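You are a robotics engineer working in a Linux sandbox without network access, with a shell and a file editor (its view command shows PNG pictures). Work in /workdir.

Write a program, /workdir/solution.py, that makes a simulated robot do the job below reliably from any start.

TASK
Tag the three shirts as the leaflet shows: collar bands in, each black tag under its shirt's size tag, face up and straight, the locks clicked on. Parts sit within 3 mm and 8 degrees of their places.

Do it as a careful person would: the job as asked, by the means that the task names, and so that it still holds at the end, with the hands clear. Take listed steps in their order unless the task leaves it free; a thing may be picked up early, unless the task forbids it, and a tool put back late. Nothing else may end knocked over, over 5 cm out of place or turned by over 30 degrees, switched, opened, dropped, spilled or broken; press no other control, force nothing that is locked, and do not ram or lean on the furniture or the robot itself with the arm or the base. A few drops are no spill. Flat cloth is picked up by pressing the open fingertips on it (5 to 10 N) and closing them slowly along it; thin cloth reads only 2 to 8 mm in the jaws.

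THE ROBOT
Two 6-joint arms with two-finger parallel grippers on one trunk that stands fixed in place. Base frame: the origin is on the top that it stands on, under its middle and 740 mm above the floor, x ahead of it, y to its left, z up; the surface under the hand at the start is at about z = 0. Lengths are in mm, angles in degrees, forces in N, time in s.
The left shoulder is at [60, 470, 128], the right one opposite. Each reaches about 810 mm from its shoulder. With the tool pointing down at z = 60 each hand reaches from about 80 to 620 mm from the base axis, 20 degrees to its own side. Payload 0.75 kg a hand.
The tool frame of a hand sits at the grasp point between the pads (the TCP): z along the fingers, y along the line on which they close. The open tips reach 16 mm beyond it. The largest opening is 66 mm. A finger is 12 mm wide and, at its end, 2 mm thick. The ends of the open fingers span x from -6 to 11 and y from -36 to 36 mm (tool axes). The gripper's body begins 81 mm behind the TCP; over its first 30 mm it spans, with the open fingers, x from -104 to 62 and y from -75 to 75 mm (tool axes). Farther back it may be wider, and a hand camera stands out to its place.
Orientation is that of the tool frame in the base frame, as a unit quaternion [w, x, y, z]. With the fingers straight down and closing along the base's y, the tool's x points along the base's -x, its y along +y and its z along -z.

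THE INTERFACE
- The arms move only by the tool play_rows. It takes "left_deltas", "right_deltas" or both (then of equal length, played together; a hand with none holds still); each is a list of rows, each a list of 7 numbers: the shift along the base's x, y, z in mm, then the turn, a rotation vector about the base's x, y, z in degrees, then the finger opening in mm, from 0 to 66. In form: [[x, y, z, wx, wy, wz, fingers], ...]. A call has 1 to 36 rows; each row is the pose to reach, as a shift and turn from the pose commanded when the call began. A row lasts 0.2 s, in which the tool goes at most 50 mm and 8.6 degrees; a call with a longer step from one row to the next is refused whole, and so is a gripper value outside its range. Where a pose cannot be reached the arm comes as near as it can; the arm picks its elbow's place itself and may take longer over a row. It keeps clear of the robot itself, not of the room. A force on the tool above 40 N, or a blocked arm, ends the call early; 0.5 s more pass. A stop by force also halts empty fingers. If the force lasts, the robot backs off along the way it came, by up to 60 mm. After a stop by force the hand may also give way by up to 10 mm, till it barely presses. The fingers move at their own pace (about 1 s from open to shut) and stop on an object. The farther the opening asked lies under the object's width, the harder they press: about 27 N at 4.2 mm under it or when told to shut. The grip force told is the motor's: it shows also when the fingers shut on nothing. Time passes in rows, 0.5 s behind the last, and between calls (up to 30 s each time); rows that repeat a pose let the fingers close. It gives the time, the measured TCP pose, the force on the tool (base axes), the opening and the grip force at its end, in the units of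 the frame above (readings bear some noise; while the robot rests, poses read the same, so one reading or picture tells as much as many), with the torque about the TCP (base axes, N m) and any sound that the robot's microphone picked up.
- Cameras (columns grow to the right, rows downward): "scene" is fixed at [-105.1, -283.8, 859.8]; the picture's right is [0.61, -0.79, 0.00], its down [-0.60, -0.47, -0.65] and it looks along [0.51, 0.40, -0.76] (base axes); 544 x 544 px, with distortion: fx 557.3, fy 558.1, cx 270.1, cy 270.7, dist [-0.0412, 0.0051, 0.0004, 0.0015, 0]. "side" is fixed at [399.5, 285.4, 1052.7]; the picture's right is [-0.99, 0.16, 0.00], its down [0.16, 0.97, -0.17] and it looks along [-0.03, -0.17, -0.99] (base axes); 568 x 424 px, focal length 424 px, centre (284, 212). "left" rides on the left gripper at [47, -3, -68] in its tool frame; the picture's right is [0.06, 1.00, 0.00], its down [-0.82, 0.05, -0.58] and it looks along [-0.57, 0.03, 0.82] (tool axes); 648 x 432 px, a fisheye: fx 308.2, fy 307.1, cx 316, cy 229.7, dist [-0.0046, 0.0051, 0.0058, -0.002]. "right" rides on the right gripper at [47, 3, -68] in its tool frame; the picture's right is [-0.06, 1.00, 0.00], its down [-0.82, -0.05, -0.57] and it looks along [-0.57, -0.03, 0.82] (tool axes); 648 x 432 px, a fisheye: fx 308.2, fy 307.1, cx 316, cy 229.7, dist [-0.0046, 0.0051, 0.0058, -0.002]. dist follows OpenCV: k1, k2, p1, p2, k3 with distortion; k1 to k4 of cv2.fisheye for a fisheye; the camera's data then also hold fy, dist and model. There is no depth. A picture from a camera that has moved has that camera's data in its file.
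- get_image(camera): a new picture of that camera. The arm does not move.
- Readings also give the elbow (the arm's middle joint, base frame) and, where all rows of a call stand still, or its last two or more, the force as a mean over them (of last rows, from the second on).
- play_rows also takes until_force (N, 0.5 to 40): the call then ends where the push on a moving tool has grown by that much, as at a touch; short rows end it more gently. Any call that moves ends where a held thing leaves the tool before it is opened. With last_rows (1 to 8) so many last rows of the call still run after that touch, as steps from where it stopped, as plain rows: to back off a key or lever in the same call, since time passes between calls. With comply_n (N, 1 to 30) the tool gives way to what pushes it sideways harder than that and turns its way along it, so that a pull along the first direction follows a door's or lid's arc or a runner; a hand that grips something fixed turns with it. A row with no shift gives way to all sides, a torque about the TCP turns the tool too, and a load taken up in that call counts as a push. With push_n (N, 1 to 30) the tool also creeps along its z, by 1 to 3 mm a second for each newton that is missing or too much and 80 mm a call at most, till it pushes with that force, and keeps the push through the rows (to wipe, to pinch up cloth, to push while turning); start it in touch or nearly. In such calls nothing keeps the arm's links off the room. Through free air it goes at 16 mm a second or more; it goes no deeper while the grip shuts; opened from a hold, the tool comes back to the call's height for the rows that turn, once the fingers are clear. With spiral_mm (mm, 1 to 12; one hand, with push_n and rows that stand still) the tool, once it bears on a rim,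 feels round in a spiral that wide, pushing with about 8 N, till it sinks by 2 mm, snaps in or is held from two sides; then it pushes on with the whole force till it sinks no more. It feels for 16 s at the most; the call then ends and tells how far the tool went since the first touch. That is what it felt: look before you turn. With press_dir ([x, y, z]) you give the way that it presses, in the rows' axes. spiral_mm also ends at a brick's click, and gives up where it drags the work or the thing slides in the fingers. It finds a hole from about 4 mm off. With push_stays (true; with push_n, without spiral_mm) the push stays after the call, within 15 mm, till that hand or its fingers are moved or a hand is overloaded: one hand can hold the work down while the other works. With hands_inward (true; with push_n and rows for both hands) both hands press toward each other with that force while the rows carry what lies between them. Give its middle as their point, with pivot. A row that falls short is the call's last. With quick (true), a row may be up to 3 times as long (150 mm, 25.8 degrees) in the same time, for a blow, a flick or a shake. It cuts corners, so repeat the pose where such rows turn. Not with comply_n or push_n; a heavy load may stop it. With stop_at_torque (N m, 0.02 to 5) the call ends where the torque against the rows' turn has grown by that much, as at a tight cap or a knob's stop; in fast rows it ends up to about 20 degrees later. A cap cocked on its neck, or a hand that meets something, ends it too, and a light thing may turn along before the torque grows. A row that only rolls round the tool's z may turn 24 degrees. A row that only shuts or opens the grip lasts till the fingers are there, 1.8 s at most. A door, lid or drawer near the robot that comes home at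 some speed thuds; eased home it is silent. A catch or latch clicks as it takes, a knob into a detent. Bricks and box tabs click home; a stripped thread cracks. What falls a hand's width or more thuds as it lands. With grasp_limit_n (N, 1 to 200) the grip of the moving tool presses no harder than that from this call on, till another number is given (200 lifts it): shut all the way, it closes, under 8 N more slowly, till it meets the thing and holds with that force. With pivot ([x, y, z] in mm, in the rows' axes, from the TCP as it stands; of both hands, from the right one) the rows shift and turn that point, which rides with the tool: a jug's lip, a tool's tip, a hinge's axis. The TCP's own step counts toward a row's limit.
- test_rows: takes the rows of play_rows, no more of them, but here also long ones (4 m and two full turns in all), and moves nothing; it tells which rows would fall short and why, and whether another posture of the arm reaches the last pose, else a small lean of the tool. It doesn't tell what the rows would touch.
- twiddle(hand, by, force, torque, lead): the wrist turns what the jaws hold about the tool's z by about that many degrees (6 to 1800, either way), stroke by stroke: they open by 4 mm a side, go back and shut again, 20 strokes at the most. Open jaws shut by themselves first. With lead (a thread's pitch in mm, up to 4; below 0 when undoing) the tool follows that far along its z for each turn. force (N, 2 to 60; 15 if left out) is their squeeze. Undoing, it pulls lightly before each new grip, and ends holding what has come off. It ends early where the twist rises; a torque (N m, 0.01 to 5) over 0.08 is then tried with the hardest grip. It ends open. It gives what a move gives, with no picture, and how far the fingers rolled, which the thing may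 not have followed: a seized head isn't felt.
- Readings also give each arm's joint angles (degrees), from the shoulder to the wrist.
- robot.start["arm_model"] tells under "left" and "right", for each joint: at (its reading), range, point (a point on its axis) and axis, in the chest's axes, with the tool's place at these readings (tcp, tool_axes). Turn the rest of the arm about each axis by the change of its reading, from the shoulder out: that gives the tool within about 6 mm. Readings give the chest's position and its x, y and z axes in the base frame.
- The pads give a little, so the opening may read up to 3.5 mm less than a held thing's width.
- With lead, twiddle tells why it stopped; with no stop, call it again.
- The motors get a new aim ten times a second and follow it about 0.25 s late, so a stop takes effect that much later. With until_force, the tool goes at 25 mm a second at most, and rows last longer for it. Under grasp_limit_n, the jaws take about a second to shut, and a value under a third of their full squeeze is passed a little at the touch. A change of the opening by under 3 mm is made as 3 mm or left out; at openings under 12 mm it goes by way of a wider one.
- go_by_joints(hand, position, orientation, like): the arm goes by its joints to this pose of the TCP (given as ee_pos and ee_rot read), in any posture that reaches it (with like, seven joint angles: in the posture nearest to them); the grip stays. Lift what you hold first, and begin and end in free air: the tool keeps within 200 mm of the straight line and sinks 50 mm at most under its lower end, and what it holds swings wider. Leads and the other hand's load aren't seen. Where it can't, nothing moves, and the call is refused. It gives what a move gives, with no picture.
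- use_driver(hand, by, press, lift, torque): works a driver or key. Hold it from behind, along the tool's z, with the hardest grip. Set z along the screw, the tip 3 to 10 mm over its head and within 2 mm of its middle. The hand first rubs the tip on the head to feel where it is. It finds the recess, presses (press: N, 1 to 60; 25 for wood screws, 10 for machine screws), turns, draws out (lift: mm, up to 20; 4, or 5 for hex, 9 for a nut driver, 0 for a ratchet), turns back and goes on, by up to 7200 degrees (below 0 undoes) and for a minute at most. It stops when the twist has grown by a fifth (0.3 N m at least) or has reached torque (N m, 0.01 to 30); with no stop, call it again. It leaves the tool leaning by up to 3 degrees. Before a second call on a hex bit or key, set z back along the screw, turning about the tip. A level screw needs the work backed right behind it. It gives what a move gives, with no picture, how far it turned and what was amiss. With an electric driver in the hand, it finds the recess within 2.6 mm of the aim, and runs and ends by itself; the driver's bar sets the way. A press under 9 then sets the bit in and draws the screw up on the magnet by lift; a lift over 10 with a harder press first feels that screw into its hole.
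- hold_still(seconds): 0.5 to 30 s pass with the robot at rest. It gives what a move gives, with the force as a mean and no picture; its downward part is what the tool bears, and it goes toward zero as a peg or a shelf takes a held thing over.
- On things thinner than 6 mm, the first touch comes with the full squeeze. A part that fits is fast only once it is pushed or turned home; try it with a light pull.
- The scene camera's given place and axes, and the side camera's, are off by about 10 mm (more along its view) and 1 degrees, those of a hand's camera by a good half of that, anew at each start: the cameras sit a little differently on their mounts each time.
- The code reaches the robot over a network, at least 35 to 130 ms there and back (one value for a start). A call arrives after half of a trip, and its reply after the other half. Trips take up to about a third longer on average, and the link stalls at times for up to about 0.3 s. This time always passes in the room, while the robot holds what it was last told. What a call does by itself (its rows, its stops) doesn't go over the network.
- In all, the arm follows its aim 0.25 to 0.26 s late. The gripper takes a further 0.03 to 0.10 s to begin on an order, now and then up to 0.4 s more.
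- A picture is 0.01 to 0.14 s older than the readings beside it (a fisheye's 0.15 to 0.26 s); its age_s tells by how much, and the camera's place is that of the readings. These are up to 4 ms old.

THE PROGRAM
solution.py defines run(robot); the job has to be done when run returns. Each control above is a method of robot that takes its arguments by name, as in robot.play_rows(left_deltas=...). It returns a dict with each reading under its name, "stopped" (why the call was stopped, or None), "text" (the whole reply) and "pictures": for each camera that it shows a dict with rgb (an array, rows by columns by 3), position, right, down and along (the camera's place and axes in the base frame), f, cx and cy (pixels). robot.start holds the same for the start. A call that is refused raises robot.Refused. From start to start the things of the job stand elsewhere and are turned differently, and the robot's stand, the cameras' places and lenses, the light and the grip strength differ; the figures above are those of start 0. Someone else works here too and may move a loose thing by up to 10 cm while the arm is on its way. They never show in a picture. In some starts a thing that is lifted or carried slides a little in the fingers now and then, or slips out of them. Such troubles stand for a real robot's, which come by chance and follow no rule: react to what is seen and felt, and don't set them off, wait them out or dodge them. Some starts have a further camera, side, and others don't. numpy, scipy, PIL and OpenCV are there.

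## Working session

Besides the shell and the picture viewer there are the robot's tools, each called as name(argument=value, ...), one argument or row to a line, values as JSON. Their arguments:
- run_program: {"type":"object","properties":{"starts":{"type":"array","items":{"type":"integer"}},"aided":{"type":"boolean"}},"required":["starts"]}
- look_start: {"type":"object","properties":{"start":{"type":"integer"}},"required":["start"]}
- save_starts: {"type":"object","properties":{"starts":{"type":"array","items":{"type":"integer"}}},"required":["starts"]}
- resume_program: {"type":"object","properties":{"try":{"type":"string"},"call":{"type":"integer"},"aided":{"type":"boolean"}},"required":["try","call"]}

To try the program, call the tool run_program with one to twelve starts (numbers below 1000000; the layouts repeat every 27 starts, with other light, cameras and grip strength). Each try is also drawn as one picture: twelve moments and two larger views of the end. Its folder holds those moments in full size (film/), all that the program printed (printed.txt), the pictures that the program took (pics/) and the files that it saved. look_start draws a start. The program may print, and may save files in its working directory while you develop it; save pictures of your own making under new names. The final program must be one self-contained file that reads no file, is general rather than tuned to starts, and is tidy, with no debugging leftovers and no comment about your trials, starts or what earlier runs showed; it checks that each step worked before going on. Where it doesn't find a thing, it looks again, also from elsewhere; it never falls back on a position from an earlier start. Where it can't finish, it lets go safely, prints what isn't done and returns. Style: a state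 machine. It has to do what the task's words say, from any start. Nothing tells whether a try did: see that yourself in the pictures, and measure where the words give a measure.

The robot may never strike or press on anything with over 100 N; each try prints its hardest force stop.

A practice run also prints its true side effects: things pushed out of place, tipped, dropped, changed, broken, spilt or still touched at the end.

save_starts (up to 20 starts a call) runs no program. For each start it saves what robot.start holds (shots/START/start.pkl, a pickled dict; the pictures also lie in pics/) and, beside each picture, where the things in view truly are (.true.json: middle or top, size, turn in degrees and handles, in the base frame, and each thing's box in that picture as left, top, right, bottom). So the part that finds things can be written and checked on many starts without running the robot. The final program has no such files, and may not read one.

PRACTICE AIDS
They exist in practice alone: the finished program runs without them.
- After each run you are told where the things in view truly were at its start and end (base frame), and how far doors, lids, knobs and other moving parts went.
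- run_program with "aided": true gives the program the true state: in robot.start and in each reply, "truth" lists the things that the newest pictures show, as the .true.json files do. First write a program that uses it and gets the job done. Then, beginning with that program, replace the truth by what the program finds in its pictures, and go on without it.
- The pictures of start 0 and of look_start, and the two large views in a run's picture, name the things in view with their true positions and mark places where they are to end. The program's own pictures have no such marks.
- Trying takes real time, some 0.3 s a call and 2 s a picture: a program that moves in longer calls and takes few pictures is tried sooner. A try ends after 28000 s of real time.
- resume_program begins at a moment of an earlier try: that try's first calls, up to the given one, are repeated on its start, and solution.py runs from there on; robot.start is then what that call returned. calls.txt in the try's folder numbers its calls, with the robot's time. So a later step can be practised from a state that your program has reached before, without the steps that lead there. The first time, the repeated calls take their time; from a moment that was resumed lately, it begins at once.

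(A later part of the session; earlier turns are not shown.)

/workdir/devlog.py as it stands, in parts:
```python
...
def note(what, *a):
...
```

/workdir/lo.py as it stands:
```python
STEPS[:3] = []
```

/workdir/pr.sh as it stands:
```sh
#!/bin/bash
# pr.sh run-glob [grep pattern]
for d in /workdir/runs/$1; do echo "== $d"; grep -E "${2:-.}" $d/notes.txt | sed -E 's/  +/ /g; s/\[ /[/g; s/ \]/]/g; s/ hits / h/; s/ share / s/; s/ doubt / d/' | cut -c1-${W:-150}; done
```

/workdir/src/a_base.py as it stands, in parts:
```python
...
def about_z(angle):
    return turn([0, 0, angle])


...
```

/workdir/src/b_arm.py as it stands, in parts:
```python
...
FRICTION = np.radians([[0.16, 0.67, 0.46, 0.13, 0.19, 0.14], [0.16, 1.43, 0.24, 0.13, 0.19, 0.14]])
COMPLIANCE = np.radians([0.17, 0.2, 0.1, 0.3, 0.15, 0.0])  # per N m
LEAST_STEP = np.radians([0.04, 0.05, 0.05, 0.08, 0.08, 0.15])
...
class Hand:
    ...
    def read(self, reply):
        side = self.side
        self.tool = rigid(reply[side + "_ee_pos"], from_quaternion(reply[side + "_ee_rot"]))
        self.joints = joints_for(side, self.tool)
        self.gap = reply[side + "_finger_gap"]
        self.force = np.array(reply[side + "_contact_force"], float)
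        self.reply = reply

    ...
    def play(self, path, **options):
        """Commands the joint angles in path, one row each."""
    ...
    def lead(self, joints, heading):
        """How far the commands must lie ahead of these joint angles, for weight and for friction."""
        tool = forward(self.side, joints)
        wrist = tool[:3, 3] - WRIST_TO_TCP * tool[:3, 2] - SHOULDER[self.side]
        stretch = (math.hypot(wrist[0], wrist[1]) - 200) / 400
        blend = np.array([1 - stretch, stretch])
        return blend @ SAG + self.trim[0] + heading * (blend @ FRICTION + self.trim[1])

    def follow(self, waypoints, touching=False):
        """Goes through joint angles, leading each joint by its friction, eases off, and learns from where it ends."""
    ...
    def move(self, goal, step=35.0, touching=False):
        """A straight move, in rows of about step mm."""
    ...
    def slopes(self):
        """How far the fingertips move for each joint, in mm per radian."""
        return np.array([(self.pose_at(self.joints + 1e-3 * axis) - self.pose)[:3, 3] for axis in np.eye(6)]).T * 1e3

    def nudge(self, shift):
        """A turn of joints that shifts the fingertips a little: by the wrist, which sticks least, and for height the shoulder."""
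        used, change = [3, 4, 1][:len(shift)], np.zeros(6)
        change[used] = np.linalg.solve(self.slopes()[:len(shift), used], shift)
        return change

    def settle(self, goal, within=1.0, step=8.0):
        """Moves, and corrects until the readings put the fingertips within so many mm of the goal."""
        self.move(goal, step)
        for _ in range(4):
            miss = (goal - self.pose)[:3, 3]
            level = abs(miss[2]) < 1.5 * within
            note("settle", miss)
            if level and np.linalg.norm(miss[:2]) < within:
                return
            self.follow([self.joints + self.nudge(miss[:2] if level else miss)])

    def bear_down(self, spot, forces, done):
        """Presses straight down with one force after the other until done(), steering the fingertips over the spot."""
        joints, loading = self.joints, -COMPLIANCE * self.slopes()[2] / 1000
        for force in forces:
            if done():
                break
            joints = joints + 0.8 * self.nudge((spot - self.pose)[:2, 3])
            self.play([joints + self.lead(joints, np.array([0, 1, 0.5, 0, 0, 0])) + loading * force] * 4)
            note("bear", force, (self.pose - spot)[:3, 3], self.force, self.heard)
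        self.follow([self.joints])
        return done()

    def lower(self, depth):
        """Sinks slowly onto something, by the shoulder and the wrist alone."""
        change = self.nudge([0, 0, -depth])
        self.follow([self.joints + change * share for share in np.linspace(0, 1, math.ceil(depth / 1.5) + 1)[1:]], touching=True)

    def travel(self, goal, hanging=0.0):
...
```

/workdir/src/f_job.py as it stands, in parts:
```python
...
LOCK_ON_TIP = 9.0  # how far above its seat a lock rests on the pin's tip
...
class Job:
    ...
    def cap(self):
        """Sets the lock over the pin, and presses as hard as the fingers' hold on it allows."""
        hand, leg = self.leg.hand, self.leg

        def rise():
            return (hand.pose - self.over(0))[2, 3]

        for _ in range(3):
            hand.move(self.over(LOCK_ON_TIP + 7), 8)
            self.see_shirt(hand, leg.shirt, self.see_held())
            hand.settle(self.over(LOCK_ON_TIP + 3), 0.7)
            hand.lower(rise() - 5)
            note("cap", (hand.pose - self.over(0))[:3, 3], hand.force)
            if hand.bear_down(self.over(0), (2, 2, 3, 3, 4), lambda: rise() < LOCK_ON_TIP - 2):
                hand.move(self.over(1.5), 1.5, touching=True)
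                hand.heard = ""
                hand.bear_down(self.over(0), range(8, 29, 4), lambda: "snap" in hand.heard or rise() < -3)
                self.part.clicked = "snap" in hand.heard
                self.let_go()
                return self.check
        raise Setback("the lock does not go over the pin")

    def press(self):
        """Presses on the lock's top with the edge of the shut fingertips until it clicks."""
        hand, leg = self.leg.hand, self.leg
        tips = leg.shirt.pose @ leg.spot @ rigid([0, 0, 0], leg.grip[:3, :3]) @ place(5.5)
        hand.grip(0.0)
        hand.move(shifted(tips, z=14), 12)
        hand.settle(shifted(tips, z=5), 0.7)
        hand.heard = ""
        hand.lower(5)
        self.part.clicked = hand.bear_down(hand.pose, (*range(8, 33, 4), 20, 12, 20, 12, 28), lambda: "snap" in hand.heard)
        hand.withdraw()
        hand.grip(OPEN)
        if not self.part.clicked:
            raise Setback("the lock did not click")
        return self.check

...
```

```bash
cd /workdir && W=110 ./pr.sh '031_start*' ' (cap|bear|settle|PRINT)|check lock'
```

```text
== /workdir/runs/031_start10
c36 v16 settle [-1.51 -1.34 -0.85]
c37 v16 settle [0.71 1.39 -0.44]
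c38 v16 settle [-0.23 -0.49 -0.53]
c44 v18 settle [0.11 0.01 -0.76]
c57 v21 settle [1.03 -0.89 0.19]
c58 v21 settle [0.89 -0.45 0.09]
c66 v24 settle [0.24 -0.42 0.25]
c67 v24 cap [0.68 0.3 5.79] [1.9 -2.7 0.6]
c70 v24 bear 8 [0.98 0.41 1.07] [3.2 -2.3 7.1] 
c71 v24 bear 12 [0.71 0.68 -0.22] [1.4 1.2 4.] 
c72 v24 bear 16 [0.71 0.63 -0.22] [3.6 -0.8 8.6] 
c73 v24 bear 20 [0.71 0.53 -0.32] [2. 2.2 9.8] 
c74 v24 bear 24 [0.66 0.59 -0.53] [2.9 0.5 14.7] 
c75 v24 bear 28 [0.63 0.45 -0.63] [5.2 -0.7 19.8] 
c81 v26 check lock h48 s0.96 d0.48/0.10 [0.1 -0.4 1.3 -0. -0. 0.] [([281.0, 266.0, 37.0], 94.0, 0)]
c84 v26 settle [-0.51 1.02 -0.45]
c85 v26 settle [-0.31 0.92 -0.45]
c86 v26 settle [-0.31 0.92 -0.45]
c87 v26 settle [-0.31 0.92 -0.45]
c90 v26 bear 8 [-0.24 0.3 -0.2] [1.1 -0.9 9.] 
c91 v26 bear 12 [-0.21 0.6 -0.6] [2. -1.8 13.3] 
c92 v26 bear 16 [-0.45 0.51 -0.7] [-1.4 -0.7 15.] 
c93 v26 bear 20 [-0.17 0.39 -0.8] [-3.9 4.5 16.3] 
c94 v26 bear 24 [-0.16 0.23 -0.79] [-3. 2.1 21.] 
c95 v26 bear 28 [-0.07 -0.1 -1.] [-0.7 0.2 22.9] 
c96 v26 bear 32 [-0.21 -0.1 -1.3] [-2.4 1.3 24.1] 
c97 v26 bear 20 [0.16 -0.09 -1.] [-2.9 2.5 15.3] 
c98 v26 bear 12 [0.12 0.11 -0.9] [-3.1 3.1 13.5] 
c99 v26 bear 20 [0.17 -0.11 -0.99] [-2.7 1.6 18.9] 
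c100 v26 bear 12 [0.13 0.05 -1.09] [-3.1 1.9 12.7] 
c101 v26 bear 28 [0.12 -0.19 -1.4] [-5.7 4.8 18.7] 
c104 v26 PRINT Setback: the lock did not click
c107 v29 check lock h48 s0.96 d0.48/0.10 [0.1 -0.1 1.7 -0. -0. 0.] [([281.0, 266.0, 37.0], 93.0, 0)]
c110 v29 settle [-0.1 0.35 0.11]
c112 v29 bear 8 [-0.1 0.1 -0.2] [-2.5 2.8 10.2] 
c113 v29 bear 12 [-0. 0. -0.3] [1.8 -2.2 16.1] 
c114 v29 bear 16 [-0.2 -0.09 -0.3] [-1.5 -0.9 16.2] 
c115 v29 bear 20 [-0.14 -0.1 -0.3] [-0.9 0.2 18.9] 
c116 v29 bear 24 [-0.06 -0.16 -0.39] [-4.8 4.1 20.1] 
c117 v29 bear 28 [-0.1 -0.06 -0.39] [-1.4 0.2 22.6] 
c118 v29 bear 32 [-0.16 -0.16 -0.29] [-2.3 -1.6 25.2] 
c119 v29 bear 20 [-0.1 -0.06 -0.19] [-1.1 -1.8 21.8] 
c120 v29 bear 12 [-0.1 -0.06 -0.19] [-1.7 -0.5 16.4] 
c121 v29 bear 20 [-0.06 -0.16 -0.09] [-0.8 1.2 19.9] 
c122 v29 bear 12 [-0.15 0.08 0.01] [-1.8 -0.1 16.8] 
c123 v29 bear 28 [-0.15 0.1 -0.18] [-4.5 2.4 23.1] 
c126 v29 PRINT Setback: the lock did not click
c129 v32 check lock h48 s0.96 d0.48/0.10 [0.2 -0.3 1.8 -0. -0. 0.] [([282.0, 266.0, 37.0], 93.0, 0)]
c132 v32 settle [-0.19 0.26 -0.55]
c134 v32 bear 8 [-0.1 0. -0.2] [-3.5 3.3 9.2] 
c135 v32 bear 12 [-0.06 -0.1 -0.3] [1.2 -2.2 15.6] 
c136 v32 bear 16 [-0.11 0.2 -0.4] [-4.2 3.7 15.1] 
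c137 v32 bear 20 [-0.1 0.09 -0.3] [-3.3 1. 18.6] 
c138 v32 bear 24 [-0.1 -0.1 -0.4] [-1.6 -2.1 22.4] 
c139 v32 bear 28 [-0.29 -0.55 -0.49] [-4. 2.5 19.7] 
c140 v32 bear 32 [-0.39 -0.09 -1.38] [-3.2 4.6 23.] snap
c145 v34 check lock h48 s0.96 d0.48/0.10 [0.1 -0.2 0.3 -0. -0. 0.] [([281.0, 266.0, 35.0], 93.0, 0)]
c152 v36 settle [-1.1 0.06 -0.46]
c153 v36 settle [-1. 0.16 -0.46]
c154 v36 settle [1.59 -0.05 -0.13]
c155 v36 settle [0.33 -0.22 -0.44]
c163 v39 settle [0.42 0.25 1.4]
c164 v39 settle [0.1 -0.55 -0.91]
c165 v39 cap [0.23 0.08 8.49] [-5.5 -16.8 -3.1]
c166 v39 bear 2 [0.71 -0.72 6.88] [-6.1 -18.7 -0.2] 
c169 v39 bear 8 [1.12 -0.16 -0.42] [2. 4. 10.5] 
c170 v39 bear 12 [0.99 -0.17 -0.43] [-2.7 -12.5 8.8] 
c171 v39 bear 16 [0.99 -0.03 -0.43] [3.2 7.5 16.1] 
c172 v39 bear 20 [0.99 -0.03 -0.53] [1.4 1.3 18.1] 
c173 v39 bear 24 [1.11 0.32 -1.45] [2.4 7.1 22.8] snap
c180 v41 check lock h50 s1.00 d0.52/0.10 [0.2 -0.1 0.1 -0. -0. 0.] [([295.0, 54.0, 35.0], 98.0, 0)]
c186 v43 settle [0.89 0.69 -0.22]
c187 v43 settle [0.57 0.45 -0.31]
c195 v46 settle [0. 0.58 0.43]
c196 v46 cap [0.7 0.19 5.74] [-2.5 -2.4 -2.6]
c199 v46 bear 8 [0.64 0.03 0.12] [0. -0.5 6.1] 
c200 v46 bear 12 [0.75 0.12 0.12] [1.5 1.2 10.7] 
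c201 v46 bear 16 [0.74 0.04 0.02] [2.4 2.9 13.9] 
c202 v46 bear 20 [0.61 0.02 -0.09] [0.7 0.7 14.7] 
c203 v46 bear 24 [0.61 0.04 -0.09] [0.1 -1.8 18.4] 
c204 v46 bear 28 [0.61 0.04 -0.19] [2.2 -0.4 18.8] 
c210 v48 check lock h49 s0.98 d0.52/0.10 [0.1 -0. 1.5 -0. -0. 0.] [([309.0, -159.0, 37.0], 116.0, 0)]
c213 v48 settle [-0.21 -0.86 -0.34]
c214 v48 settle [0.13 0.13 -0.02]
c216 v48 bear 8 [0.04 -0.11 -0.19] [0.8 1.6 11.6] 
c217 v48 bear 12 [-0.07 0.19 -0.39] [-1.7 -3.1 14.2] 
c218 v48 bear 16 [-0.38 -0.29 -0.6] [-3.6 -5.6 13.5] 
c219 v48 bear 20 [-0.07 0.28 -0.59] [-1.2 0.6 19.6] 
c220 v48 bear 24 [-0.58 0.55 -1.39] [0.2 0.3 20.4] 
c221 v48 bear 28 [-0.67 0.33 -1.79] [-5.1 -7.1 19.4] 
c222 v48 bear 32 [-0.68 0.32 -1.89] [-4.2 -3.3 24.2] 
c223 v48 bear 20 [-0.74 0.39 -1.79] [-5.2 -2.1 16.3] 
c224 v48 bear 12 [-0.72 0.4 -1.78] [-2.2 2.3 12.1] 
c225 v48 bear 20 [-0.72 0.5 -1.78] [-2.5 3.2 18.1] 
c226 v48 bear 12 [-0.68 0.47 -1.77] [-1. 4.6 13.5] 
c227 v48 bear 28 [-0.62 0.56 -1.75] [-1.6 4.3 22.9] 
c230 v48 PRINT Setback: the lock did not click
c233 v51 check lock h44 s0.88 d0.52/0.10 [-0. 0.3 -0.2 0. -0. 0.] [([309.0, -159.0, 35.0], 118.0, 4)]
c236 v51 settle [-0.05 -0.1 -0.82]
c238 v51 bear 8 [-0.07 0.09 -0.19] [1.5 1.7 8.2] 
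c239 v51 bear 12 [-0.07 0.19 -0.29] [-0.5 0.1 13.5] 
c240 v51 bear 16 [-0.07 0.18 -0.29] [-2.9 -3.1 15.1] 
c241 v51 bear 20 [-0.07 0.28 -0.29] [1.5 6. 22.9] 
c242 v51 bear 24 [-0.04 0.25 -0.28] [-1.5 0.8 23.3] 
c243 v51 bear 28 [-0.14 0.26 -0.28] [1.6 3.4 26.6] 
c244 v51 bear 32 [-0.14 0.34 -0.38] [-1.9 1.2 28.5] 
c245 v51 bear 20 [-0.14 0.24 -0.28] [-2.6 -0.6 17.] 
c246 v51 bear 12 [-0.03 0.12 -0.28] [2.6 4.9 15.8] 
c247 v51 bear 20 [-0.04 0.05 -0.28] [-2. -1. 17.7] 
c248 v51 bear 12 [-0.01 0.06 -0.28] [0.3 2.5 13.7] 
c249 v51 bear 28 [0.6 -0.38 -0.28] [0.6 1.9 24.9] snap
c254 v53 check lock h48 s0.96 d0.51/0.10 [0.1 -0.1 0.3 -0. -0. 0.] [([309.0, -159.0, 35.0], 117.0, 0)]
== /workdir/runs/031_start7
c36 v16 settle [-1.02 -0.56 0.45]
c37 v16 settle [-0.82 -0.15 0.35]
c43 v18 settle [0.33 -0.56 0.05]
c56 v21 settle [0.9 -0.23 -0.82]
c64 v24 settle [-0.27 0.41 -0.2]
c65 v24 cap [0.94 -0.16 6.06] [4.5 -3.5 0.8]
c68 v24 bear 8 [1.02 -0.04 0.68] [2. -0.3 4.9] 
c69 v24 bear 12 [0.72 0.28 0.09] [7.1 -4.8 7.6] 
c70 v24 bear 16 [0.38 0.3 -0.27] [5.3 -3.4 8.6] 
c71 v24 bear 20 [0.37 0.29 -0.28] [1.9 1.3 8.6] 
c72 v24 bear 24 [0.39 0.3 -0.33] [2. 1.8 10.9] 
c73 v24 bear 28 [0.36 0.27 -0.33] [5.5 -1.6 17.] 
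c79 v26 check lock h47 s0.94 d0.48/0.10 [0.2 -0.2 1.1 -0. -0. -0.] [([321.0, 291.0, 37.0], 86.0, 0)]
c82 v26 settle [0.34 0.32 0.14]
c84 v26 bear 8 [0. -0.09 -0.2] [1.7 -2.2 10.9] 
c85 v26 bear 12 [0. -0.09 -0.4] [-0.5 0.2 10.9] 
c86 v26 bear 16 [0.01 -0.18 -0.49] [-2.1 0.8 13.2] 
c87 v26 bear 20 [0.3 -0.03 -0.5] [0.1 1.4 16.] 
c88 v26 bear 24 [0.45 -0.34 -0.79] [1.4 -2.7 20.6] 
c89 v26 PRINT Setback: the left arm was stopped: stopped in row 4 (left hand): the force on the tool passed it
c97 v29 check lock h47 s0.94 d0.48/0.10 [0.1 -0.4 -0.4 0. -0. -0.] [([321.0, 291.0, 35.0], 85.0, 2)]
c100 v29 settle [-0.05 0.62 0.02]
c102 v29 bear 8 [-0.19 -0.24 -0.18] [2.3 -1.9 9.5] 
c103 v29 bear 12 [-0.19 -0.24 -0.28] [-0.5 0.7 11.4] 
c104 v29 bear 16 [-0.14 -0.25 -0.32] [-1.7 1.1 13.4] 
c105 v29 bear 20 [-0.18 -0.27 -0.35] [-1.1 1.4 15.] 
c106 v29 bear 24 [-0.18 -0.37 -0.35] [1.1 -3. 21.3] 
c107 v29 bear 28 [-0.15 -0.35 -0.36] [-1.1 -1.6 23.5] 
c108 v29 bear 32 [-0.05 -0.34 -0.36] [-0.8 -3.6 25.3] 
c109 v29 bear 20 [-0.05 -0.25 -0.36] [-1.8 -0.9 17.5] 
c110 v29 bear 12 [-0.05 -0.25 -0.36] [-3.9 1. 11.5] 
c111 v29 bear 20 [-0.05 -0.25 -0.36] [-3.4 -0.8 16.4] 
c112 v29 bear 12 [-0.05 -0.25 -0.36] [-4.2 0.1 12.4] 
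c113 v29 bear 28 [-0.06 -0.3 -0.37] [-3.5 0. 19.9] 
c116 v29 PRINT Setback: the lock did not click
c119 v32 check lock h47 s0.94 d0.47/0.10 [0.1 -0.4 -0.3 -0. -0. -0.] [([321.0, 291.0, 35.0], 84.0, 1)]
c122 v32 settle [0.02 0.29 -0.75]
c124 v32 bear 8 [-0.43 -0.01 -0.59] [1.5 -2.4 11.5] 
c125 v32 bear 12 [-0.43 -0.01 -0.59] [-3.3 1.1 11.3] 
c126 v32 bear 16 [-0.44 -0.11 -0.63] [-5.6 4. 13.4] 
c127 v32 bear 20 [-0.44 -0.11 -0.63] [-2.9 2.6 16.2] 
c128 v32 bear 24 [-0.31 -0.19 -0.64] [-4.9 2. 18.3] 
c129 v32 bear 28 [-0.3 -0.22 -0.67] [-4.1 2.1 20.3] 
c130 v32 bear 32 [-0.29 -0.32 -0.76] [-3.5 -2.3 29.9] 
c131 v32 bear 20 [-0.18 -0.31 -0.66] [-3.6 1.1 17.3] 
c132 v32 bear 12 [-0.08 -0.16 -0.59] [-4.7 1.8 12.2] 
c133 v32 bear 20 [0.03 -0.16 -0.59] [-3. 0.1 17.5] 
c134 v32 bear 12 [0.03 -0.16 -0.59] [-4.6 1.6 13.7] 
c135 v32 bear 28 [0.34 0.01 -0.61] [-3.5 0.5 22.5] snap
c140 v34 check lock h47 s0.94 d0.49/0.10 [0.2 -0.2 0.3 -0. 0. -0.] [([322.0, 291.0, 35.0], 83.0, 0)]
c147 v36 settle [-1.12 -0.25 0.38]
c148 v36 settle [-1.08 -0.28 0.49]
c149 v36 settle [0.73 0.49 0.5]
c157 v39 settle [-0.2 -0.77 -2.15]
c158 v39 settle [0.49 0.11 2.57]
c159 v39 settle [0.06 -0.1 3.16]
c160 v39 settle [0.04 0.73 0.76]
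c162 v39 cap [0.8 1.97 7.34] [-2. -4.4 1.2]
c163 v39 bear 2 [0.8 1.96 7.44] [-3.1 -9.3 5.] 
c164 v39 bear 2 [1.07 0.54 5.43] [1.4 0.5 4.] 
c167 v39 bear 8 [1.29 0.46 -0.26] [4.2 10.4 11.9] 
c168 v39 bear 12 [1.24 0.4 -0.26] [-4.6 -12.3 7.5] 
c169 v39 bear 16 [1.23 0.42 -0.26] [-4.4 -12.6 11.5] 
c170 v39 bear 20 [1.17 0.42 -0.37] [1.3 0.7 17.] 
c171 v39 bear 24 [1.11 0.39 -0.38] [-3.1 -10.6 15.4] 
c172 v39 bear 28 [1.1 0.4 -0.38] [5.6 10.8 21.8] 
c179 v41 check lock h46 s0.92 d0.46/0.10 [0.2 -0. 1.8 -0. 0. -0.] [([304.0, 79.0, 37.0], 126.0, 0)]
c182 v41 settle [0.58 0.35 0.02]
c184 v41 bear 8 [-0.3 0.1 -1.5] [-6.2 -16.4 6.8] 
c185 v41 bear 12 [-0.3 0.2 -1.6] [0.6 0.8 14.3] 
c186 v41 bear 16 [-0.36 0.08 -1.59] [-7.4 -15.4 11.5] 
c187 v41 bear 20 [-1.79 0.57 -2.4] [-6.4 -15.3 13.8] 
c188 v41 bear 24 [-1.96 0.56 -2.9] [-4.8 -8.8 18.3] 
c189 v41 bear 28 [-1.96 0.68 -2.88] [-9.8 -18.1 18.2] 
c190 v41 bear 32 [-1.98 0.74 -2.87] [-11.7 -19. 20.8] 
c191 v41 bear 20 [-1.56 0.68 -3.15] [-6.7 -5.1 14.9] 
c192 v41 bear 12 [-1.49 0.77 -3.14] [1. 10.2 14.6] 
c193 v41 bear 20 [-1.5 0.82 -3.12] [-6.9 -5.3 15.7] 
c194 v41 bear 12 [-1.5 0.72 -3.12] [-3.5 6.2 12.9] 
c195 v41 bear 28 [-1.4 0.85 -3.09] [-0.5 16.7 28.1] 
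c198 v41 PRINT Setback: the lock did not click
c201 v44 check lock h39 s0.78 d0.50/0.10 [-0. 0.4 -0.3 0. -0. 0.] [([303.0, 79.0, 35.0], 126.0, 5)]
c204 v44 settle [0.03 -0. -1.98]
c205 v44 settle [0.26 0.82 1.03]
c206 v44 settle [-0.07 -0.5 0.13]
c208 v44 bear 8 [-0.1 0.1 -0.2] [0.4 2.5 10.1] 
c209 v44 bear 12 [-0. 0.3 -0.4] [2.6 5.6 16.5] 
c210 v44 bear 16 [-0.06 0.38 -0.39] [-6.5 -16. 13.1] 
c211 v44 bear 20 [-0. 0.41 -0.38] [0.6 0.5 18.6] 
c212 v44 bear 24 [-0. 0.41 -0.38] [-4.5 -13.3 18.4] 
c213 v44 bear 28 [-0.03 0.39 -0.39] [0.4 2.3 23.2] 
c214 v44 bear 32 [-0. 0.5 -0.38] [5.2 15.2 32.3] 
c215 v44 bear 20 [-0. 0.5 -0.38] [-3.8 -8.2 16.7] 
c216 v44 bear 12 [0.07 0.27 -0.29] [3.3 9.8 16.5] 
c217 v44 bear 20 [0.02 0.44 -0.38] [0.2 2.8 19.4] 
c218 v44 bear 12 [-0. 0.41 -0.39] [-0.2 1.8 13.5] 
c219 v44 bear 28 [-0.01 0.32 -0.39] [1.5 7.7 26.] snap
c224 v46 check lock h49 s0.98 d0.50/0.10 [0.1 -0.1 0.3 -0. 0. 0.] [([304.0, 79.0, 35.0], 126.0, 0)]
c230 v48 settle [0.61 -0.57 0.05]
c238 v51 settle [-0.21 -1. -0.01]
c239 v51 settle [-0.21 -1. -0.01]
c240 v51 settle [-0.21 -1. -0.01]
c241 v51 settle [-0.21 -1. -0.01]
c243 v51 cap [0.73 -0.38 6.67] [-0.8 -0.4 2.5]
c246 v51 bear 8 [2.32 -0.58 -0.25] [1.8 2.8 9.2] 
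c247 v51 bear 12 [2.52 -0.67 -0.96] [4.2 -0.5 10.1] 
c248 v51 bear 16 [2.4 -0.75 -1.49] [6. 3.9 14.2] 
c249 v51 bear 20 [2.22 -0.82 -2.31] [5.1 -0.5 16.6] 
c250 v51 bear 24 [2.22 -0.81 -2.31] [5.6 -1.3 20.2] 
c251 v51 bear 28 [2.01 -0.79 -2.44] [7.2 0.4 25.4] 
c258 v53 check lock h47 s0.94 d0.50/0.10 [-0. -0.2 -0.3 -0. -0. 0.] [([285.0, -134.0, 35.0], 84.0, 2)]
c261 v53 settle [0.24 0.32 1.44]
c262 v53 settle [-0.22 0.51 1.33]
c263 v53 settle [0.11 0.04 1.33]
c264 v53 settle [-0.83 0.03 0.73]
c271 v55 check lock h47 s0.94 d0.49/0.10 [0.1 -0.1 0.4 -0. 0. 0.] [([285.0, -134.0, 35.0], 84.0, 0)]
== /workdir/runs/031_start8
c36 v19 settle [-1.24 -1.16 0.57]
c37 v19 settle [0.74 0.03 0.45]
c43 v21 settle [0.4 -1.92 -1.55]
c44 v21 settle [0.55 1.41 -1.84]
c45 v21 settle [0.55 1.11 -1.84]
c58 v24 settle [1.09 0.34 -2.47]
c59 v24 settle [0.58 0.87 -0.27]
c60 v24 settle [0.04 1.6 -1.97]
c61 v24 settle [0.28 0.9 -0.07]
c69 v27 settle [0.65 -0.49 1.48]
c70 v27 settle [-0.24 -0.86 -0.62]
c71 v27 settle [0.56 -0.62 -0.02]
c72 v27 settle [0.66 -0.62 -0.02]
c74 v27 cap [0.87 -0.2 5.75] [2.6 -3.6 -1.1]
c77 v27 bear 8 [0.98 -0.01 1.35] [0.3 -0.3 3.3] 
c78 v27 bear 12 [0.55 -0.01 0.45] [0.9 -1.6 9.4] 
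c79 v27 bear 16 [0.49 -0.02 0.26] [-2.5 2.8 10.4] 
c80 v27 bear 20 [0.48 0.04 0.26] [1.7 -1.8 15.3] 
c81 v27 bear 24 [0.49 0.07 0.16] [4.8 -2.8 18.3] 
c82 v27 bear 28 [0.48 -0.07 0.06] [3.8 -1.3 22.8] 
c89 v29 check lock h48 s0.96 d0.46/0.10 [0.1 -0.2 1.4 -0. 0. -0.] [([339.0, 238.0, 37.0], 83.0, 0)]
c92 v29 settle [-0.11 0.18 0.26]
c94 v29 bear 8 [0.1 0.04 0.] [-1.6 2.9 6.6] 
c95 v29 bear 12 [-0.2 -0.02 -0.2] [-3.7 3.6 10.9] 
c96 v29 bear 16 [-0.1 -0.16 -0.2] [-0.6 0.2 15.2] 
c97 v29 bear 20 [0.14 -0.27 -0.4] [-0.3 -0.6 16.9] 
c98 v29 bear 24 [-0.29 -0.79 -0.5] [-0.8 -2.2 20.6] 
c99 v29 bear 28 [0.31 -0.71 -0.8] [-1.2 -1.2 22.3] 
c100 v29 bear 32 [0.22 -0.89 -1.6] [3.5 -4.4 23.8] 
c101 v29 bear 20 [0.05 -0.78 -1.49] [1.1 -4.7 18.] 
c102 v29 bear 12 [-0.05 -0.73 -1.49] [-0.2 -3.1 10.8] 
c103 v29 bear 20 [-0.05 -0.74 -1.49] [4.2 -6.8 15.4] 
c104 v29 bear 12 [-0.06 0.02 -1.29] [1.3 -4.4 11.2] 
c105 v29 bear 28 [-0.02 -0.08 -1.39] [-2.1 -1.6 18.1] 
c108 v29 PRINT Setback: the lock did not click
c111 v32 check lock h47 s0.94 d0.45/0.10 [0.1 -0.4 0.7 -0. 0. 0.] [([340.0, 238.0, 35.0], 82.0, 1)]
c114 v32 settle [-0.41 0.38 -1.64]
c115 v32 settle [0.16 0.27 -0.45]
c117 v32 bear 8 [0. 0.01 -0.4] [-5.2 4.3 9.8] 
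c118 v32 bear 12 [0. -0.15 -0.4] [-4.7 4. 10.9] 
c119 v32 bear 16 [0. -0.15 -0.4] [-0.7 1.1 14.7] 
c120 v32 bear 20 [0. -0.2 -0.5] [-2.6 4. 15.9] 
c121 v32 bear 24 [0.04 -0.23 -0.5] [-0.7 -0.9 22.7] 
c122 v32 bear 28 [0.04 -0.23 -0.5] [-0.8 0.4 23.7] 
c123 v32 bear 32 [0.24 -0.43 -0.7] [-1.7 1.6 26.] 
c124 v32 bear 20 [-0.3 0.11 -0.5] [-2.6 0.9 20.3] snap
c129 v34 check lock h47 s0.94 d0.45/0.10 [0. -0.3 0.4 -0. 0. -0.] [([339.0, 238.0, 35.0], 82.0, 0)]
c136 v36 settle [0.65 -0.43 -0.26]
c144 v39 settle [0.08 0.64 1.21]
c145 v39 settle [0.07 1.09 2.78]
c146 v39 settle [0.65 0.31 0.14]
c147 v39 settle [-0.41 0.76 -0.12]
c149 v39 cap [1.61 -0.23 3.88] [2.4 2.4 -1.8]
c152 v39 bear 8 [1.86 -0.73 -0.71] [-2. -5.7 7.8] 
c153 v39 bear 12 [1.86 -0.7 -0.69] [-4.3 -11.1 10.5] 
c154 v39 bear 16 [1.88 -0.65 -0.85] [-3.9 -13.7 11.4] 
c155 v39 bear 20 [2.52 -0.65 -1.48] [-3.3 -14.6 13.9] snap
c162 v41 check lock h49 s0.98 d0.47/0.10 [0.1 -0.1 0.1 -0. 0. -0.] [([327.0, 25.0, 35.0], 87.0, 0)]
c166 v43 PRINT Setback: the lock is not where it was
c182 v52 settle [-2.09 -0.77 -1.03]
c183 v52 settle [-1.42 -0.43 -0.79]
c184 v52 settle [-0.21 0.5 -0.65]
c192 v55 settle [-0.46 -0.46 0.84]
c193 v55 cap [1.15 0.3 7.36] [1.6 1.4 -0.5]
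c194 v55 bear 2 [1.24 0.12 7.27] [-0.2 -3.1 4.6] snap
c195 v55 bear 2 [1.1 -0.15 7.09] [-1.6 -4.3 5.2] snap
c196 v55 bear 3 [1.1 -0.15 7.09] [1.5 0.1 6.6] snap
c197 v55 bear 3 [1.09 -0.13 7.1] [4.1 0.6 9.5] snap
c198 v55 bear 4 [0.9 -0. 7.02] [3.6 -1.3 8.1] snap
c202 v56 settle [1.73 -0.34 -1.25]
c203 v56 settle [0.05 0.13 0.03]
c204 v56 cap [0.99 -0.14 5.36] [1. 0.9 -1.6]
c207 v56 bear 8 [1.46 -0.7 0.42] [1.9 1.5 5.3] 
c208 v56 bear 12 [1.33 -0.81 -0.79] [2.8 -0.7 5.9] 
c209 v56 bear 16 [1.33 -0.87 -0.76] [3.1 0.2 8.4] 
c210 v56 bear 20 [1.3 -0.89 -1.01] [6.6 3.2 14.9] 
c211 v56 bear 24 [1.27 -0.91 -1.07] [6. 2.2 18.9] 
c212 v56 bear 28 [1.17 -0.81 -1.11] [6.8 1.4 18.3] 
c219 v58 check lock h47 s0.94 d0.49/0.10 [0.1 -0.4 1.3 0. 0. 0.] [([313.0, -188.0, 37.0], 73.0, 0)]
c222 v58 settle [-0.7 -1.8 0.28]
c223 v58 settle [-0. 0.64 0.57]
c225 v58 bear 8 [-0.1 -0.09 -0.1] [1. 2.3 10.5] 
c226 v58 bear 12 [-0.1 -0.2 -0.2] [-0.1 -1.6 11.3] 
c227 v58 bear 16 [-0.09 -0.35 -0.33] [-2.2 -3.7 13.2] 
c228 v58 bear 20 [0.11 -0.11 -0.3] [0.8 2.5 18.8] 
c229 v58 bear 24 [0.12 0.08 -0.3] [-0.3 2.2 21.8] 
c230 v58 bear 28 [0.13 -0.12 -0.3] [-3.4 -5.1 23.1] 
c231 v58 bear 32 [-0.02 -0.38 -1.33] [-3.5 -5.4 23.3] snap
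c236 v60 check lock h48 s0.96 d0.48/0.10 [0.1 -0.1 0.3 -0. 0. 0.] [([313.0, -188.0, 35.0], 73.0, 0)]
```

```bash
cd /workdir && python3 - <<'E'
p='src/b_arm.py'; s=open(p).read()
a=s.index('    def settle('); b=s.index('    def lower(')
s=s[:a]+'''    def settle(self, goal, within=1.0, step=8.0):
        """Moves, and corrects until the readings put the fingertips within so many mm of the goal."""
        self.move(goal, step)
        gain = 1.0
        for _ in range(5):
            before, miss = self.pose, (goal - self.pose)[:3, 3]
            level = abs(miss[2]) < 1.5 * within
            if level and np.linalg.norm(miss[:2]) < within:
                return
            self.follow([self.joints + gain * self.nudge(miss[:2] if level else miss)])
            gain = gain + 0.5 if np.linalg.norm((self.pose - before)[:3, 3]) < 0.35 else 1.0
        note("unsettled", (goal - self.pose)[:3, 3])

    def bear_down(self, spot, forces, done):
        """Presses straight down with one force after the other until done(), rubbing round the spot in small circles."""
        joints, loading = self.joints, -COMPLIANCE * self.slopes()[2] / 1000
        circle = [self.nudge(radius * about_z(k * math.pi / 4)[:2, 0]) for k, radius in enumerate([0] + [1.5] * 9 + [0, 0])]
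        for force in forces:
            if done():
                break
            joints = joints + 0.6 * self.nudge((spot - self.pose)[:2, 3])
            loaded = joints + self.lead(joints, np.array([0, 1, 0.5, 0, 0, 0])) + loading * force
            self.play([loaded + aside for aside in circle])
            note("bear", force, (self.pose - spot)[:3, 3], self.force, self.heard)
        self.follow([self.joints])
        return done()

'''+s[b:]
s=s.replace("np.radians([0.17, 0.2, 0.1, 0.3, 0.15, 0.0])","np.radians([0.2, 0.24, 0.12, 0.3, 0.15, 0.0])")
open(p,'w').write(s)
p='src/f_job.py'; s=open(p).read()
s=s.replace("hand.lower(rise() - 5)","hand.lower(rise() - 4)").replace("(2, 2, 3, 3, 4), lambda: rise() < LOCK_ON_TIP - 2","(3, 4, 5), lambda: rise() < LOCK_ON_TIP - 1.7")
s=s.replace("range(8, 29, 4), lambda","range(12, 33, 5), lambda").replace("(*range(8, 33, 4), 20, 12, 20, 12, 28)","(10, 16, 21, 25, 28, 31, 20, 12)")
open(p,'w').write(s)
E
./mk.sh lo.py
```

```text
(no output)
```

run_program(
  starts=[7,8,10],
  aided=true,
)

```text
start 7: the program ran to its end; ended at 277 s after 137 calls; force stops 0; side effects: none; picture: runs/032_start7/film.png
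truly, at the start (base frame, mm): shirt board middle [267.0, 82.0, 20.0], turned -95.0 degrees; collar band middle [230.0, 497.0, 10.0], turned -106.0 degrees; black hang tag middle [488.0, 364.0, 14.0], turned -89.0 degrees; size six tag middle [492.0, 118.0, 14.0], turned -89.0 degrees; collar band middle [311.0, 468.0, 10.0], turned -94.0 degrees; black hang tag middle [489.0, 200.0, 14.0], turned -89.0 degrees; size four tag middle [495.0, -46.0, 14.0], turned -89.0 degrees; collar band middle [417.0, 478.0, 10.0], turned -63.0 degrees; black hang tag middle [491.0, 36.0, 14.0], turned -89.0 degrees; size eight tag middle [489.0, 282.0, 14.0], turned -89.0 degrees; tag lock middle [513.0, -126.0, 12.0], turned 91.0 degrees; tag lock middle [477.0, -169.0, 12.0], turned 91.0 degrees; tag lock middle [514.0, -210.0, 12.0], turned 91.0 degrees; tag rack middle [493.0, 84.0, 7.0], turned -89.0 degrees; thumb nut middle [310.0, -425.0, 7.0], turned 90.0 degrees; eyelet middle [370.0, -425.0, 8.0], turned 90.0 degrees
truly, at the end (base frame, mm): shirt board middle [267.0, 82.0, 20.0], turned -95.0 degrees; collar band middle [230.0, 497.0, 10.0], turned -106.0 degrees; black hang tag middle [488.0, 364.0, 14.0], turned -90.0 degrees; size six tag middle [492.0, 118.0, 14.0], turned -90.0 degrees; collar band middle [311.0, 468.0, 10.0], turned -94.0 degrees; black hang tag middle [489.0, 200.0, 14.0], turned -90.0 degrees; size four tag middle [495.0, -46.0, 14.0], turned -90.0 degrees; collar band middle [417.0, 478.0, 10.0], turned -63.0 degrees; black hang tag middle [491.0, 36.0, 14.0], turned -90.0 degrees; size eight tag middle [489.0, 282.0, 14.0], turned -90.0 degrees; tag lock middle [322.0, 291.0, 35.0], turned 87.0 degrees; tag lock middle [303.0, 78.0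, 35.0], turned 127.0 degrees; tag lock middle [285.0, -134.0, 35.0], turned 85.0 degrees; thumb nut middle [310.0, -425.0, 7.0], turned 90.0 degrees; thumb nut middle [250.0, -425.0, 7.0], turned 90.0 degrees; eyelet middle [370.0, -425.0, 8.0], turned 90.0 degrees

start 8: the program ran to its end; ended at 323 s after 162 calls; force stops 0; side effects: none; picture: runs/032_start8/film.png
truly, at the start (base frame, mm): shirt board middle [290.0, 27.0, 20.0], turned -93.0 degrees; collar band middle [193.0, 462.0, 10.0], turned -105.0 degrees; black hang tag middle [518.0, 396.0, 14.0], turned -92.0 degrees; size six tag middle [512.0, 150.0, 14.0], turned -92.0 degrees; collar band middle [315.0, 428.0, 10.0], turned -114.0 degrees; black hang tag middle [513.0, 232.0, 14.0], turned -92.0 degrees; size four tag middle [509.0, -14.0, 14.0], turned -92.0 degrees; collar band middle [401.0, 480.0, 10.0], turned -84.0 degrees; black hang tag middle [507.0, 68.0, 14.0], turned -92.0 degrees; size eight tag middle [515.0, 314.0, 14.0], turned -92.0 degrees; tag lock middle [523.0, -94.0, 12.0], turned 88.0 degrees; tag lock middle [486.0, -135.0, 12.0], turned 88.0 degrees; tag lock middle [521.0, -178.0, 12.0], turned 88.0 degrees; tag rack middle [512.0, 116.0, 7.0], turned -92.0 degrees; tagging leaflet middle [689.0, 152.0, 133.0], turned -89.0 degrees; thumb nut middle [310.0, -425.0, 7.0], turned 90.0 degrees
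truly, at the end (base frame, mm): shirt board middle [289.0, 27.0, 20.0], turned -93.0 degrees; collar band middle [193.0, 462.0, 10.0], turned -105.0 degrees; black hang tag middle [518.0, 396.0, 14.0], turned -92.0 degrees; size six tag middle [512.0, 150.0, 14.0], turned -92.0 degrees; collar band middle [315.0, 428.0, 10.0], turned -114.0 degrees; black hang tag middle [513.0, 232.0, 14.0], turned -92.0 degrees; size four tag middle [509.0, -14.0, 14.0], turned -92.0 degrees; collar band middle [401.0, 480.0, 10.0], turned -84.0 degrees; black hang tag middle [507.0, 68.0, 14.0], turned -92.0 degrees; size eight tag middle [515.0, 314.0, 14.0], turned -92.0 degrees; tag lock middle [339.0, 238.0, 35.0], turned 83.0 degrees; tag lock middle [326.0, 25.0, 35.0], turned 84.0 degrees; tag lock middle [313.0, -188.0, 35.0], turned 102.0 degrees; thumb nut middle [310.0, -425.0, 7.0], turned 90.0 degrees; thumb nut middle [250.0, -425.0, 7.0], turned 90.0 degrees; eyelet middle [370.0, -425.0, 8.0], turned 90.0 degrees
Setback: the lock is not where it was

start 10: the program ran to its end; ended at 277 s after 139 calls; force stops 0; side effects: none; picture: runs/032_start10/film.png
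truly, at the start (base frame, mm): shirt board middle [259.0, 51.0, 20.0], turned -86.0 degrees; collar band middle [206.0, 444.0, 10.0], turned -105.0 degrees; black hang tag middle [473.0, 354.0, 14.0], turned -89.0 degrees; size six tag middle [480.0, 108.0, 14.0], turned -89.0 degrees; collar band middle [325.0, 471.0, 10.0], turned -98.0 degrees; black hang tag middle [476.0, 190.0, 14.0], turned -89.0 degrees; size four tag middle [486.0, -56.0, 14.0], turned -89.0 degrees; collar band middle [466.0, 467.0, 10.0], turned -81.0 degrees; black hang tag middle [480.0, 26.0, 14.0], turned -89.0 degrees; size eight tag middle [475.0, 272.0, 14.0], turned -89.0 degrees; tag lock middle [505.0, -135.0, 12.0], turned 91.0 degrees; tag lock middle [469.0, -178.0, 12.0], turned 91.0 degrees; tag lock middle [506.0, -219.0, 12.0], turned 91.0 degrees; tag rack middle [482.0, 74.0, 7.0], turned -89.0 degrees; tagging leaflet middle [682.0, 136.0, 133.0], turned -88.0 degrees; thumb nut middle [310.0, -425.0, 7.0], turned 90.0 degrees
truly, at the end (base frame, mm): shirt board middle [258.0, 51.0, 20.0], turned -86.0 degrees; collar band middle [206.0, 444.0, 10.0], turned -105.0 degrees; black hang tag middle [473.0, 354.0, 14.0], turned -89.0 degrees; size six tag middle [480.0, 108.0, 14.0], turned -89.0 degrees; collar band middle [325.0, 471.0, 10.0], turned -98.0 degrees; black hang tag middle [476.0, 190.0, 14.0], turned -89.0 degrees; size four tag middle [486.0, -56.0, 14.0], turned -89.0 degrees; collar band middle [466.0, 467.0, 10.0], turned -81.0 degrees; black hang tag middle [480.0, 26.0, 14.0], turned -89.0 degrees; size eight tag middle [475.0, 272.0, 14.0], turned -89.0 degrees; tag lock middle [281.0, 266.0, 35.0], turned 110.0 degrees; tag lock middle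 [295.0, 54.0, 35.0], turned 108.0 degrees; tag lock middle [309.0, -159.0, 35.0], turned 107.0 degrees; thumb nut middle [310.0, -425.0, 7.0], turned 90.0 degrees; thumb nut middle [250.0, -425.0, 7.0], turned 90.0 degrees; eyelet middle [370.0, -425.0, 8.0], turned 90.0 degrees
```

```bash
cd /workdir && W=100 ./pr.sh '032_start*' ' (cap|bear|unsettled|PRINT)|check lock' | sed -E 's/ v[0-9]+//; s/ h[0-9]+ s[0-9.]+ d[0-9./]+//'
```

```text
== /workdir/runs/032_start10
c67 cap [1.28 -1.06 7.34] [1.6 -0.6 6.2]
c68 bear 3 [0.94 0.48 5.66] [2.3 0.3 2.8] 
c71 bear 12 [0.79 0.49 -0.42] [-1.2 1.5 10.2] 
c72 bear 17 [0.99 0.49 -0.42] [-0.2 0.8 14.] 
c73 bear 22 [0.66 0.24 -0.62] [3.8 -3.4 19.7] 
c74 bear 27 [0.56 0.37 -0.72] [1.7 -0.3 20.4] 
c75 bear 32 [1.04 0.1 -1.83] [3.8 2.3 20.8] snap
c82 check lock [0.1 -0.2 0.3 -0. -0. 0.] [([281.0, 266.0, 35.0], 111.0, 0)]
c98 cap [1. 1.25 6.5] [4. 10.1 2.]
c101 bear 12 [1.25 1.09 -0.88] [5.2 15.5 20.4] 
c102 bear 17 [1.43 0.55 -1.79] [6. 16. 22.3] snap
c109 check lock [0.2 -0.1 0.1 -0. -0. 0.] [([295.0, 54.0, 35.0], 108.0, 0)]
c126 cap [0.71 0.43 5.67] [-0.3 -1.9 -2.4]
c129 bear 12 [1.22 -0.02 -0.24] [1.3 0.6 13.2] 
c130 bear 17 [1.1 0.5 -1.24] [1.3 2.4 15.6] snap
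c137 check lock [0.1 -0.1 0.3 -0. -0. 0.] [([309.0, -159.0, 35.0], 107.0, 0
== /workdir/runs/032_start7
c64 cap [1.45 0.24 5.52] [0.4 0.1 -0.1]
c67 bear 12 [1.43 0.3 -0.6] [0.8 0.8 11.4] 
c68 bear 17 [0.88 0.26 -0.78] [-0.2 0.8 14.6] 
c69 bear 22 [0.98 0.21 -0.65] [-1.8 2.3 18.1] 
c70 bear 27 [0.96 0.14 -0.74] [2.3 -0.5 19.9] 
c71 bear 32 [0.61 0.22 -2.11] [3.1 -0.6 22.1] snap
c78 check lock [0.1 -0.2 0.3 -0. 0. -0.] [([322.0, 291.0, 35.0], 87.0, 0)]
c97 cap [0.66 0.08 7.23] [-3.3 -6.2 -2.3]
c100 bear 12 [1.34 0.51 -0.48] [-1.4 -4.6 12.8] 
c101 bear 17 [1.1 0.39 -0.59] [1.3 4.3 19.4] 
c102 bear 22 [1.21 0.57 -1.59] [5.2 13.2 23.8] snap
c109 check lock [0.1 -0.1 0.3 -0. -0. 0.] [([304.0, 78.0, 35.0], 127.0, 0)]
c125 cap [1.08 -0.18 3.54] [1.1 0.8 -1.8]
c128 bear 12 [1.37 -0.22 -1.66] [0.5 -0.9 10.] snap
c135 check lock [0.1 -0.1 0.4 -0. 0. 0.] [([285.0, -134.0, 35.0], 85.0, 0)]
== /workdir/runs/032_start8
c71 cap [1.46 -0.26 5.32] [4.7 -4.4 -1.7]
c74 bear 12 [1.58 0.31 -0.97] [-1.1 1.5 9.5] 
c75 bear 17 [1.55 0.25 -0.97] [1. 0.9 14.] 
c76 bear 22 [1.42 0.3 -1.07] [3.7 -2.7 17.3] 
c77 bear 27 [1.49 -0.18 -2.07] [4.4 0. 14.9] snap
c83 check lock [0. -0.3 0.3 -0. 0. -0.] [([339.0, 238.0, 35.0], 83.0, 0)]
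c107 unsettled [0.08 0.61 -0.06]
c108 cap [-0.71 0.26 9.74] [-7.2 -17.5 -3.]
c109 bear 3 [0.01 0.27 8.99] [2.9 8.7 10.4] 
c110 bear 4 [2.24 -0.56 3.06] [5.8 10.9 5.] 
c113 bear 12 [2.36 -0.79 -1.96] [-1.8 -5. 13.] snap
c120 check lock [0.1 -0.1 0.1 -0. -0. -0.] [([326.0, 25.0, 35.0], 84.0, 0)]
c122 PRINT Setback: the lock is not where it was
c146 cap [1.11 -0.36 5.95] [2.2 1.9 -1.1]
c149 bear 12 [1.92 -0.8 -0.66] [-0.6 -0.7 9.5] 
c150 bear 17 [1.9 -0.67 -0.75] [5.8 6.7 17.9] 
c151 bear 22 [1.67 -0.55 -0.99] [0.1 -1.4 18.] 
c152 bear 27 [1.37 -0.55 -1.29] [6.2 3.1 21.8] 
c153 bear 32 [1.25 -0.52 -2.98] [4.1 1.2 26.] snap
c160 check lock [0.1 -0.2 0.2 -0. 0. -0.] [([313.0, -188.0, 35.0], 102.0, 0
```

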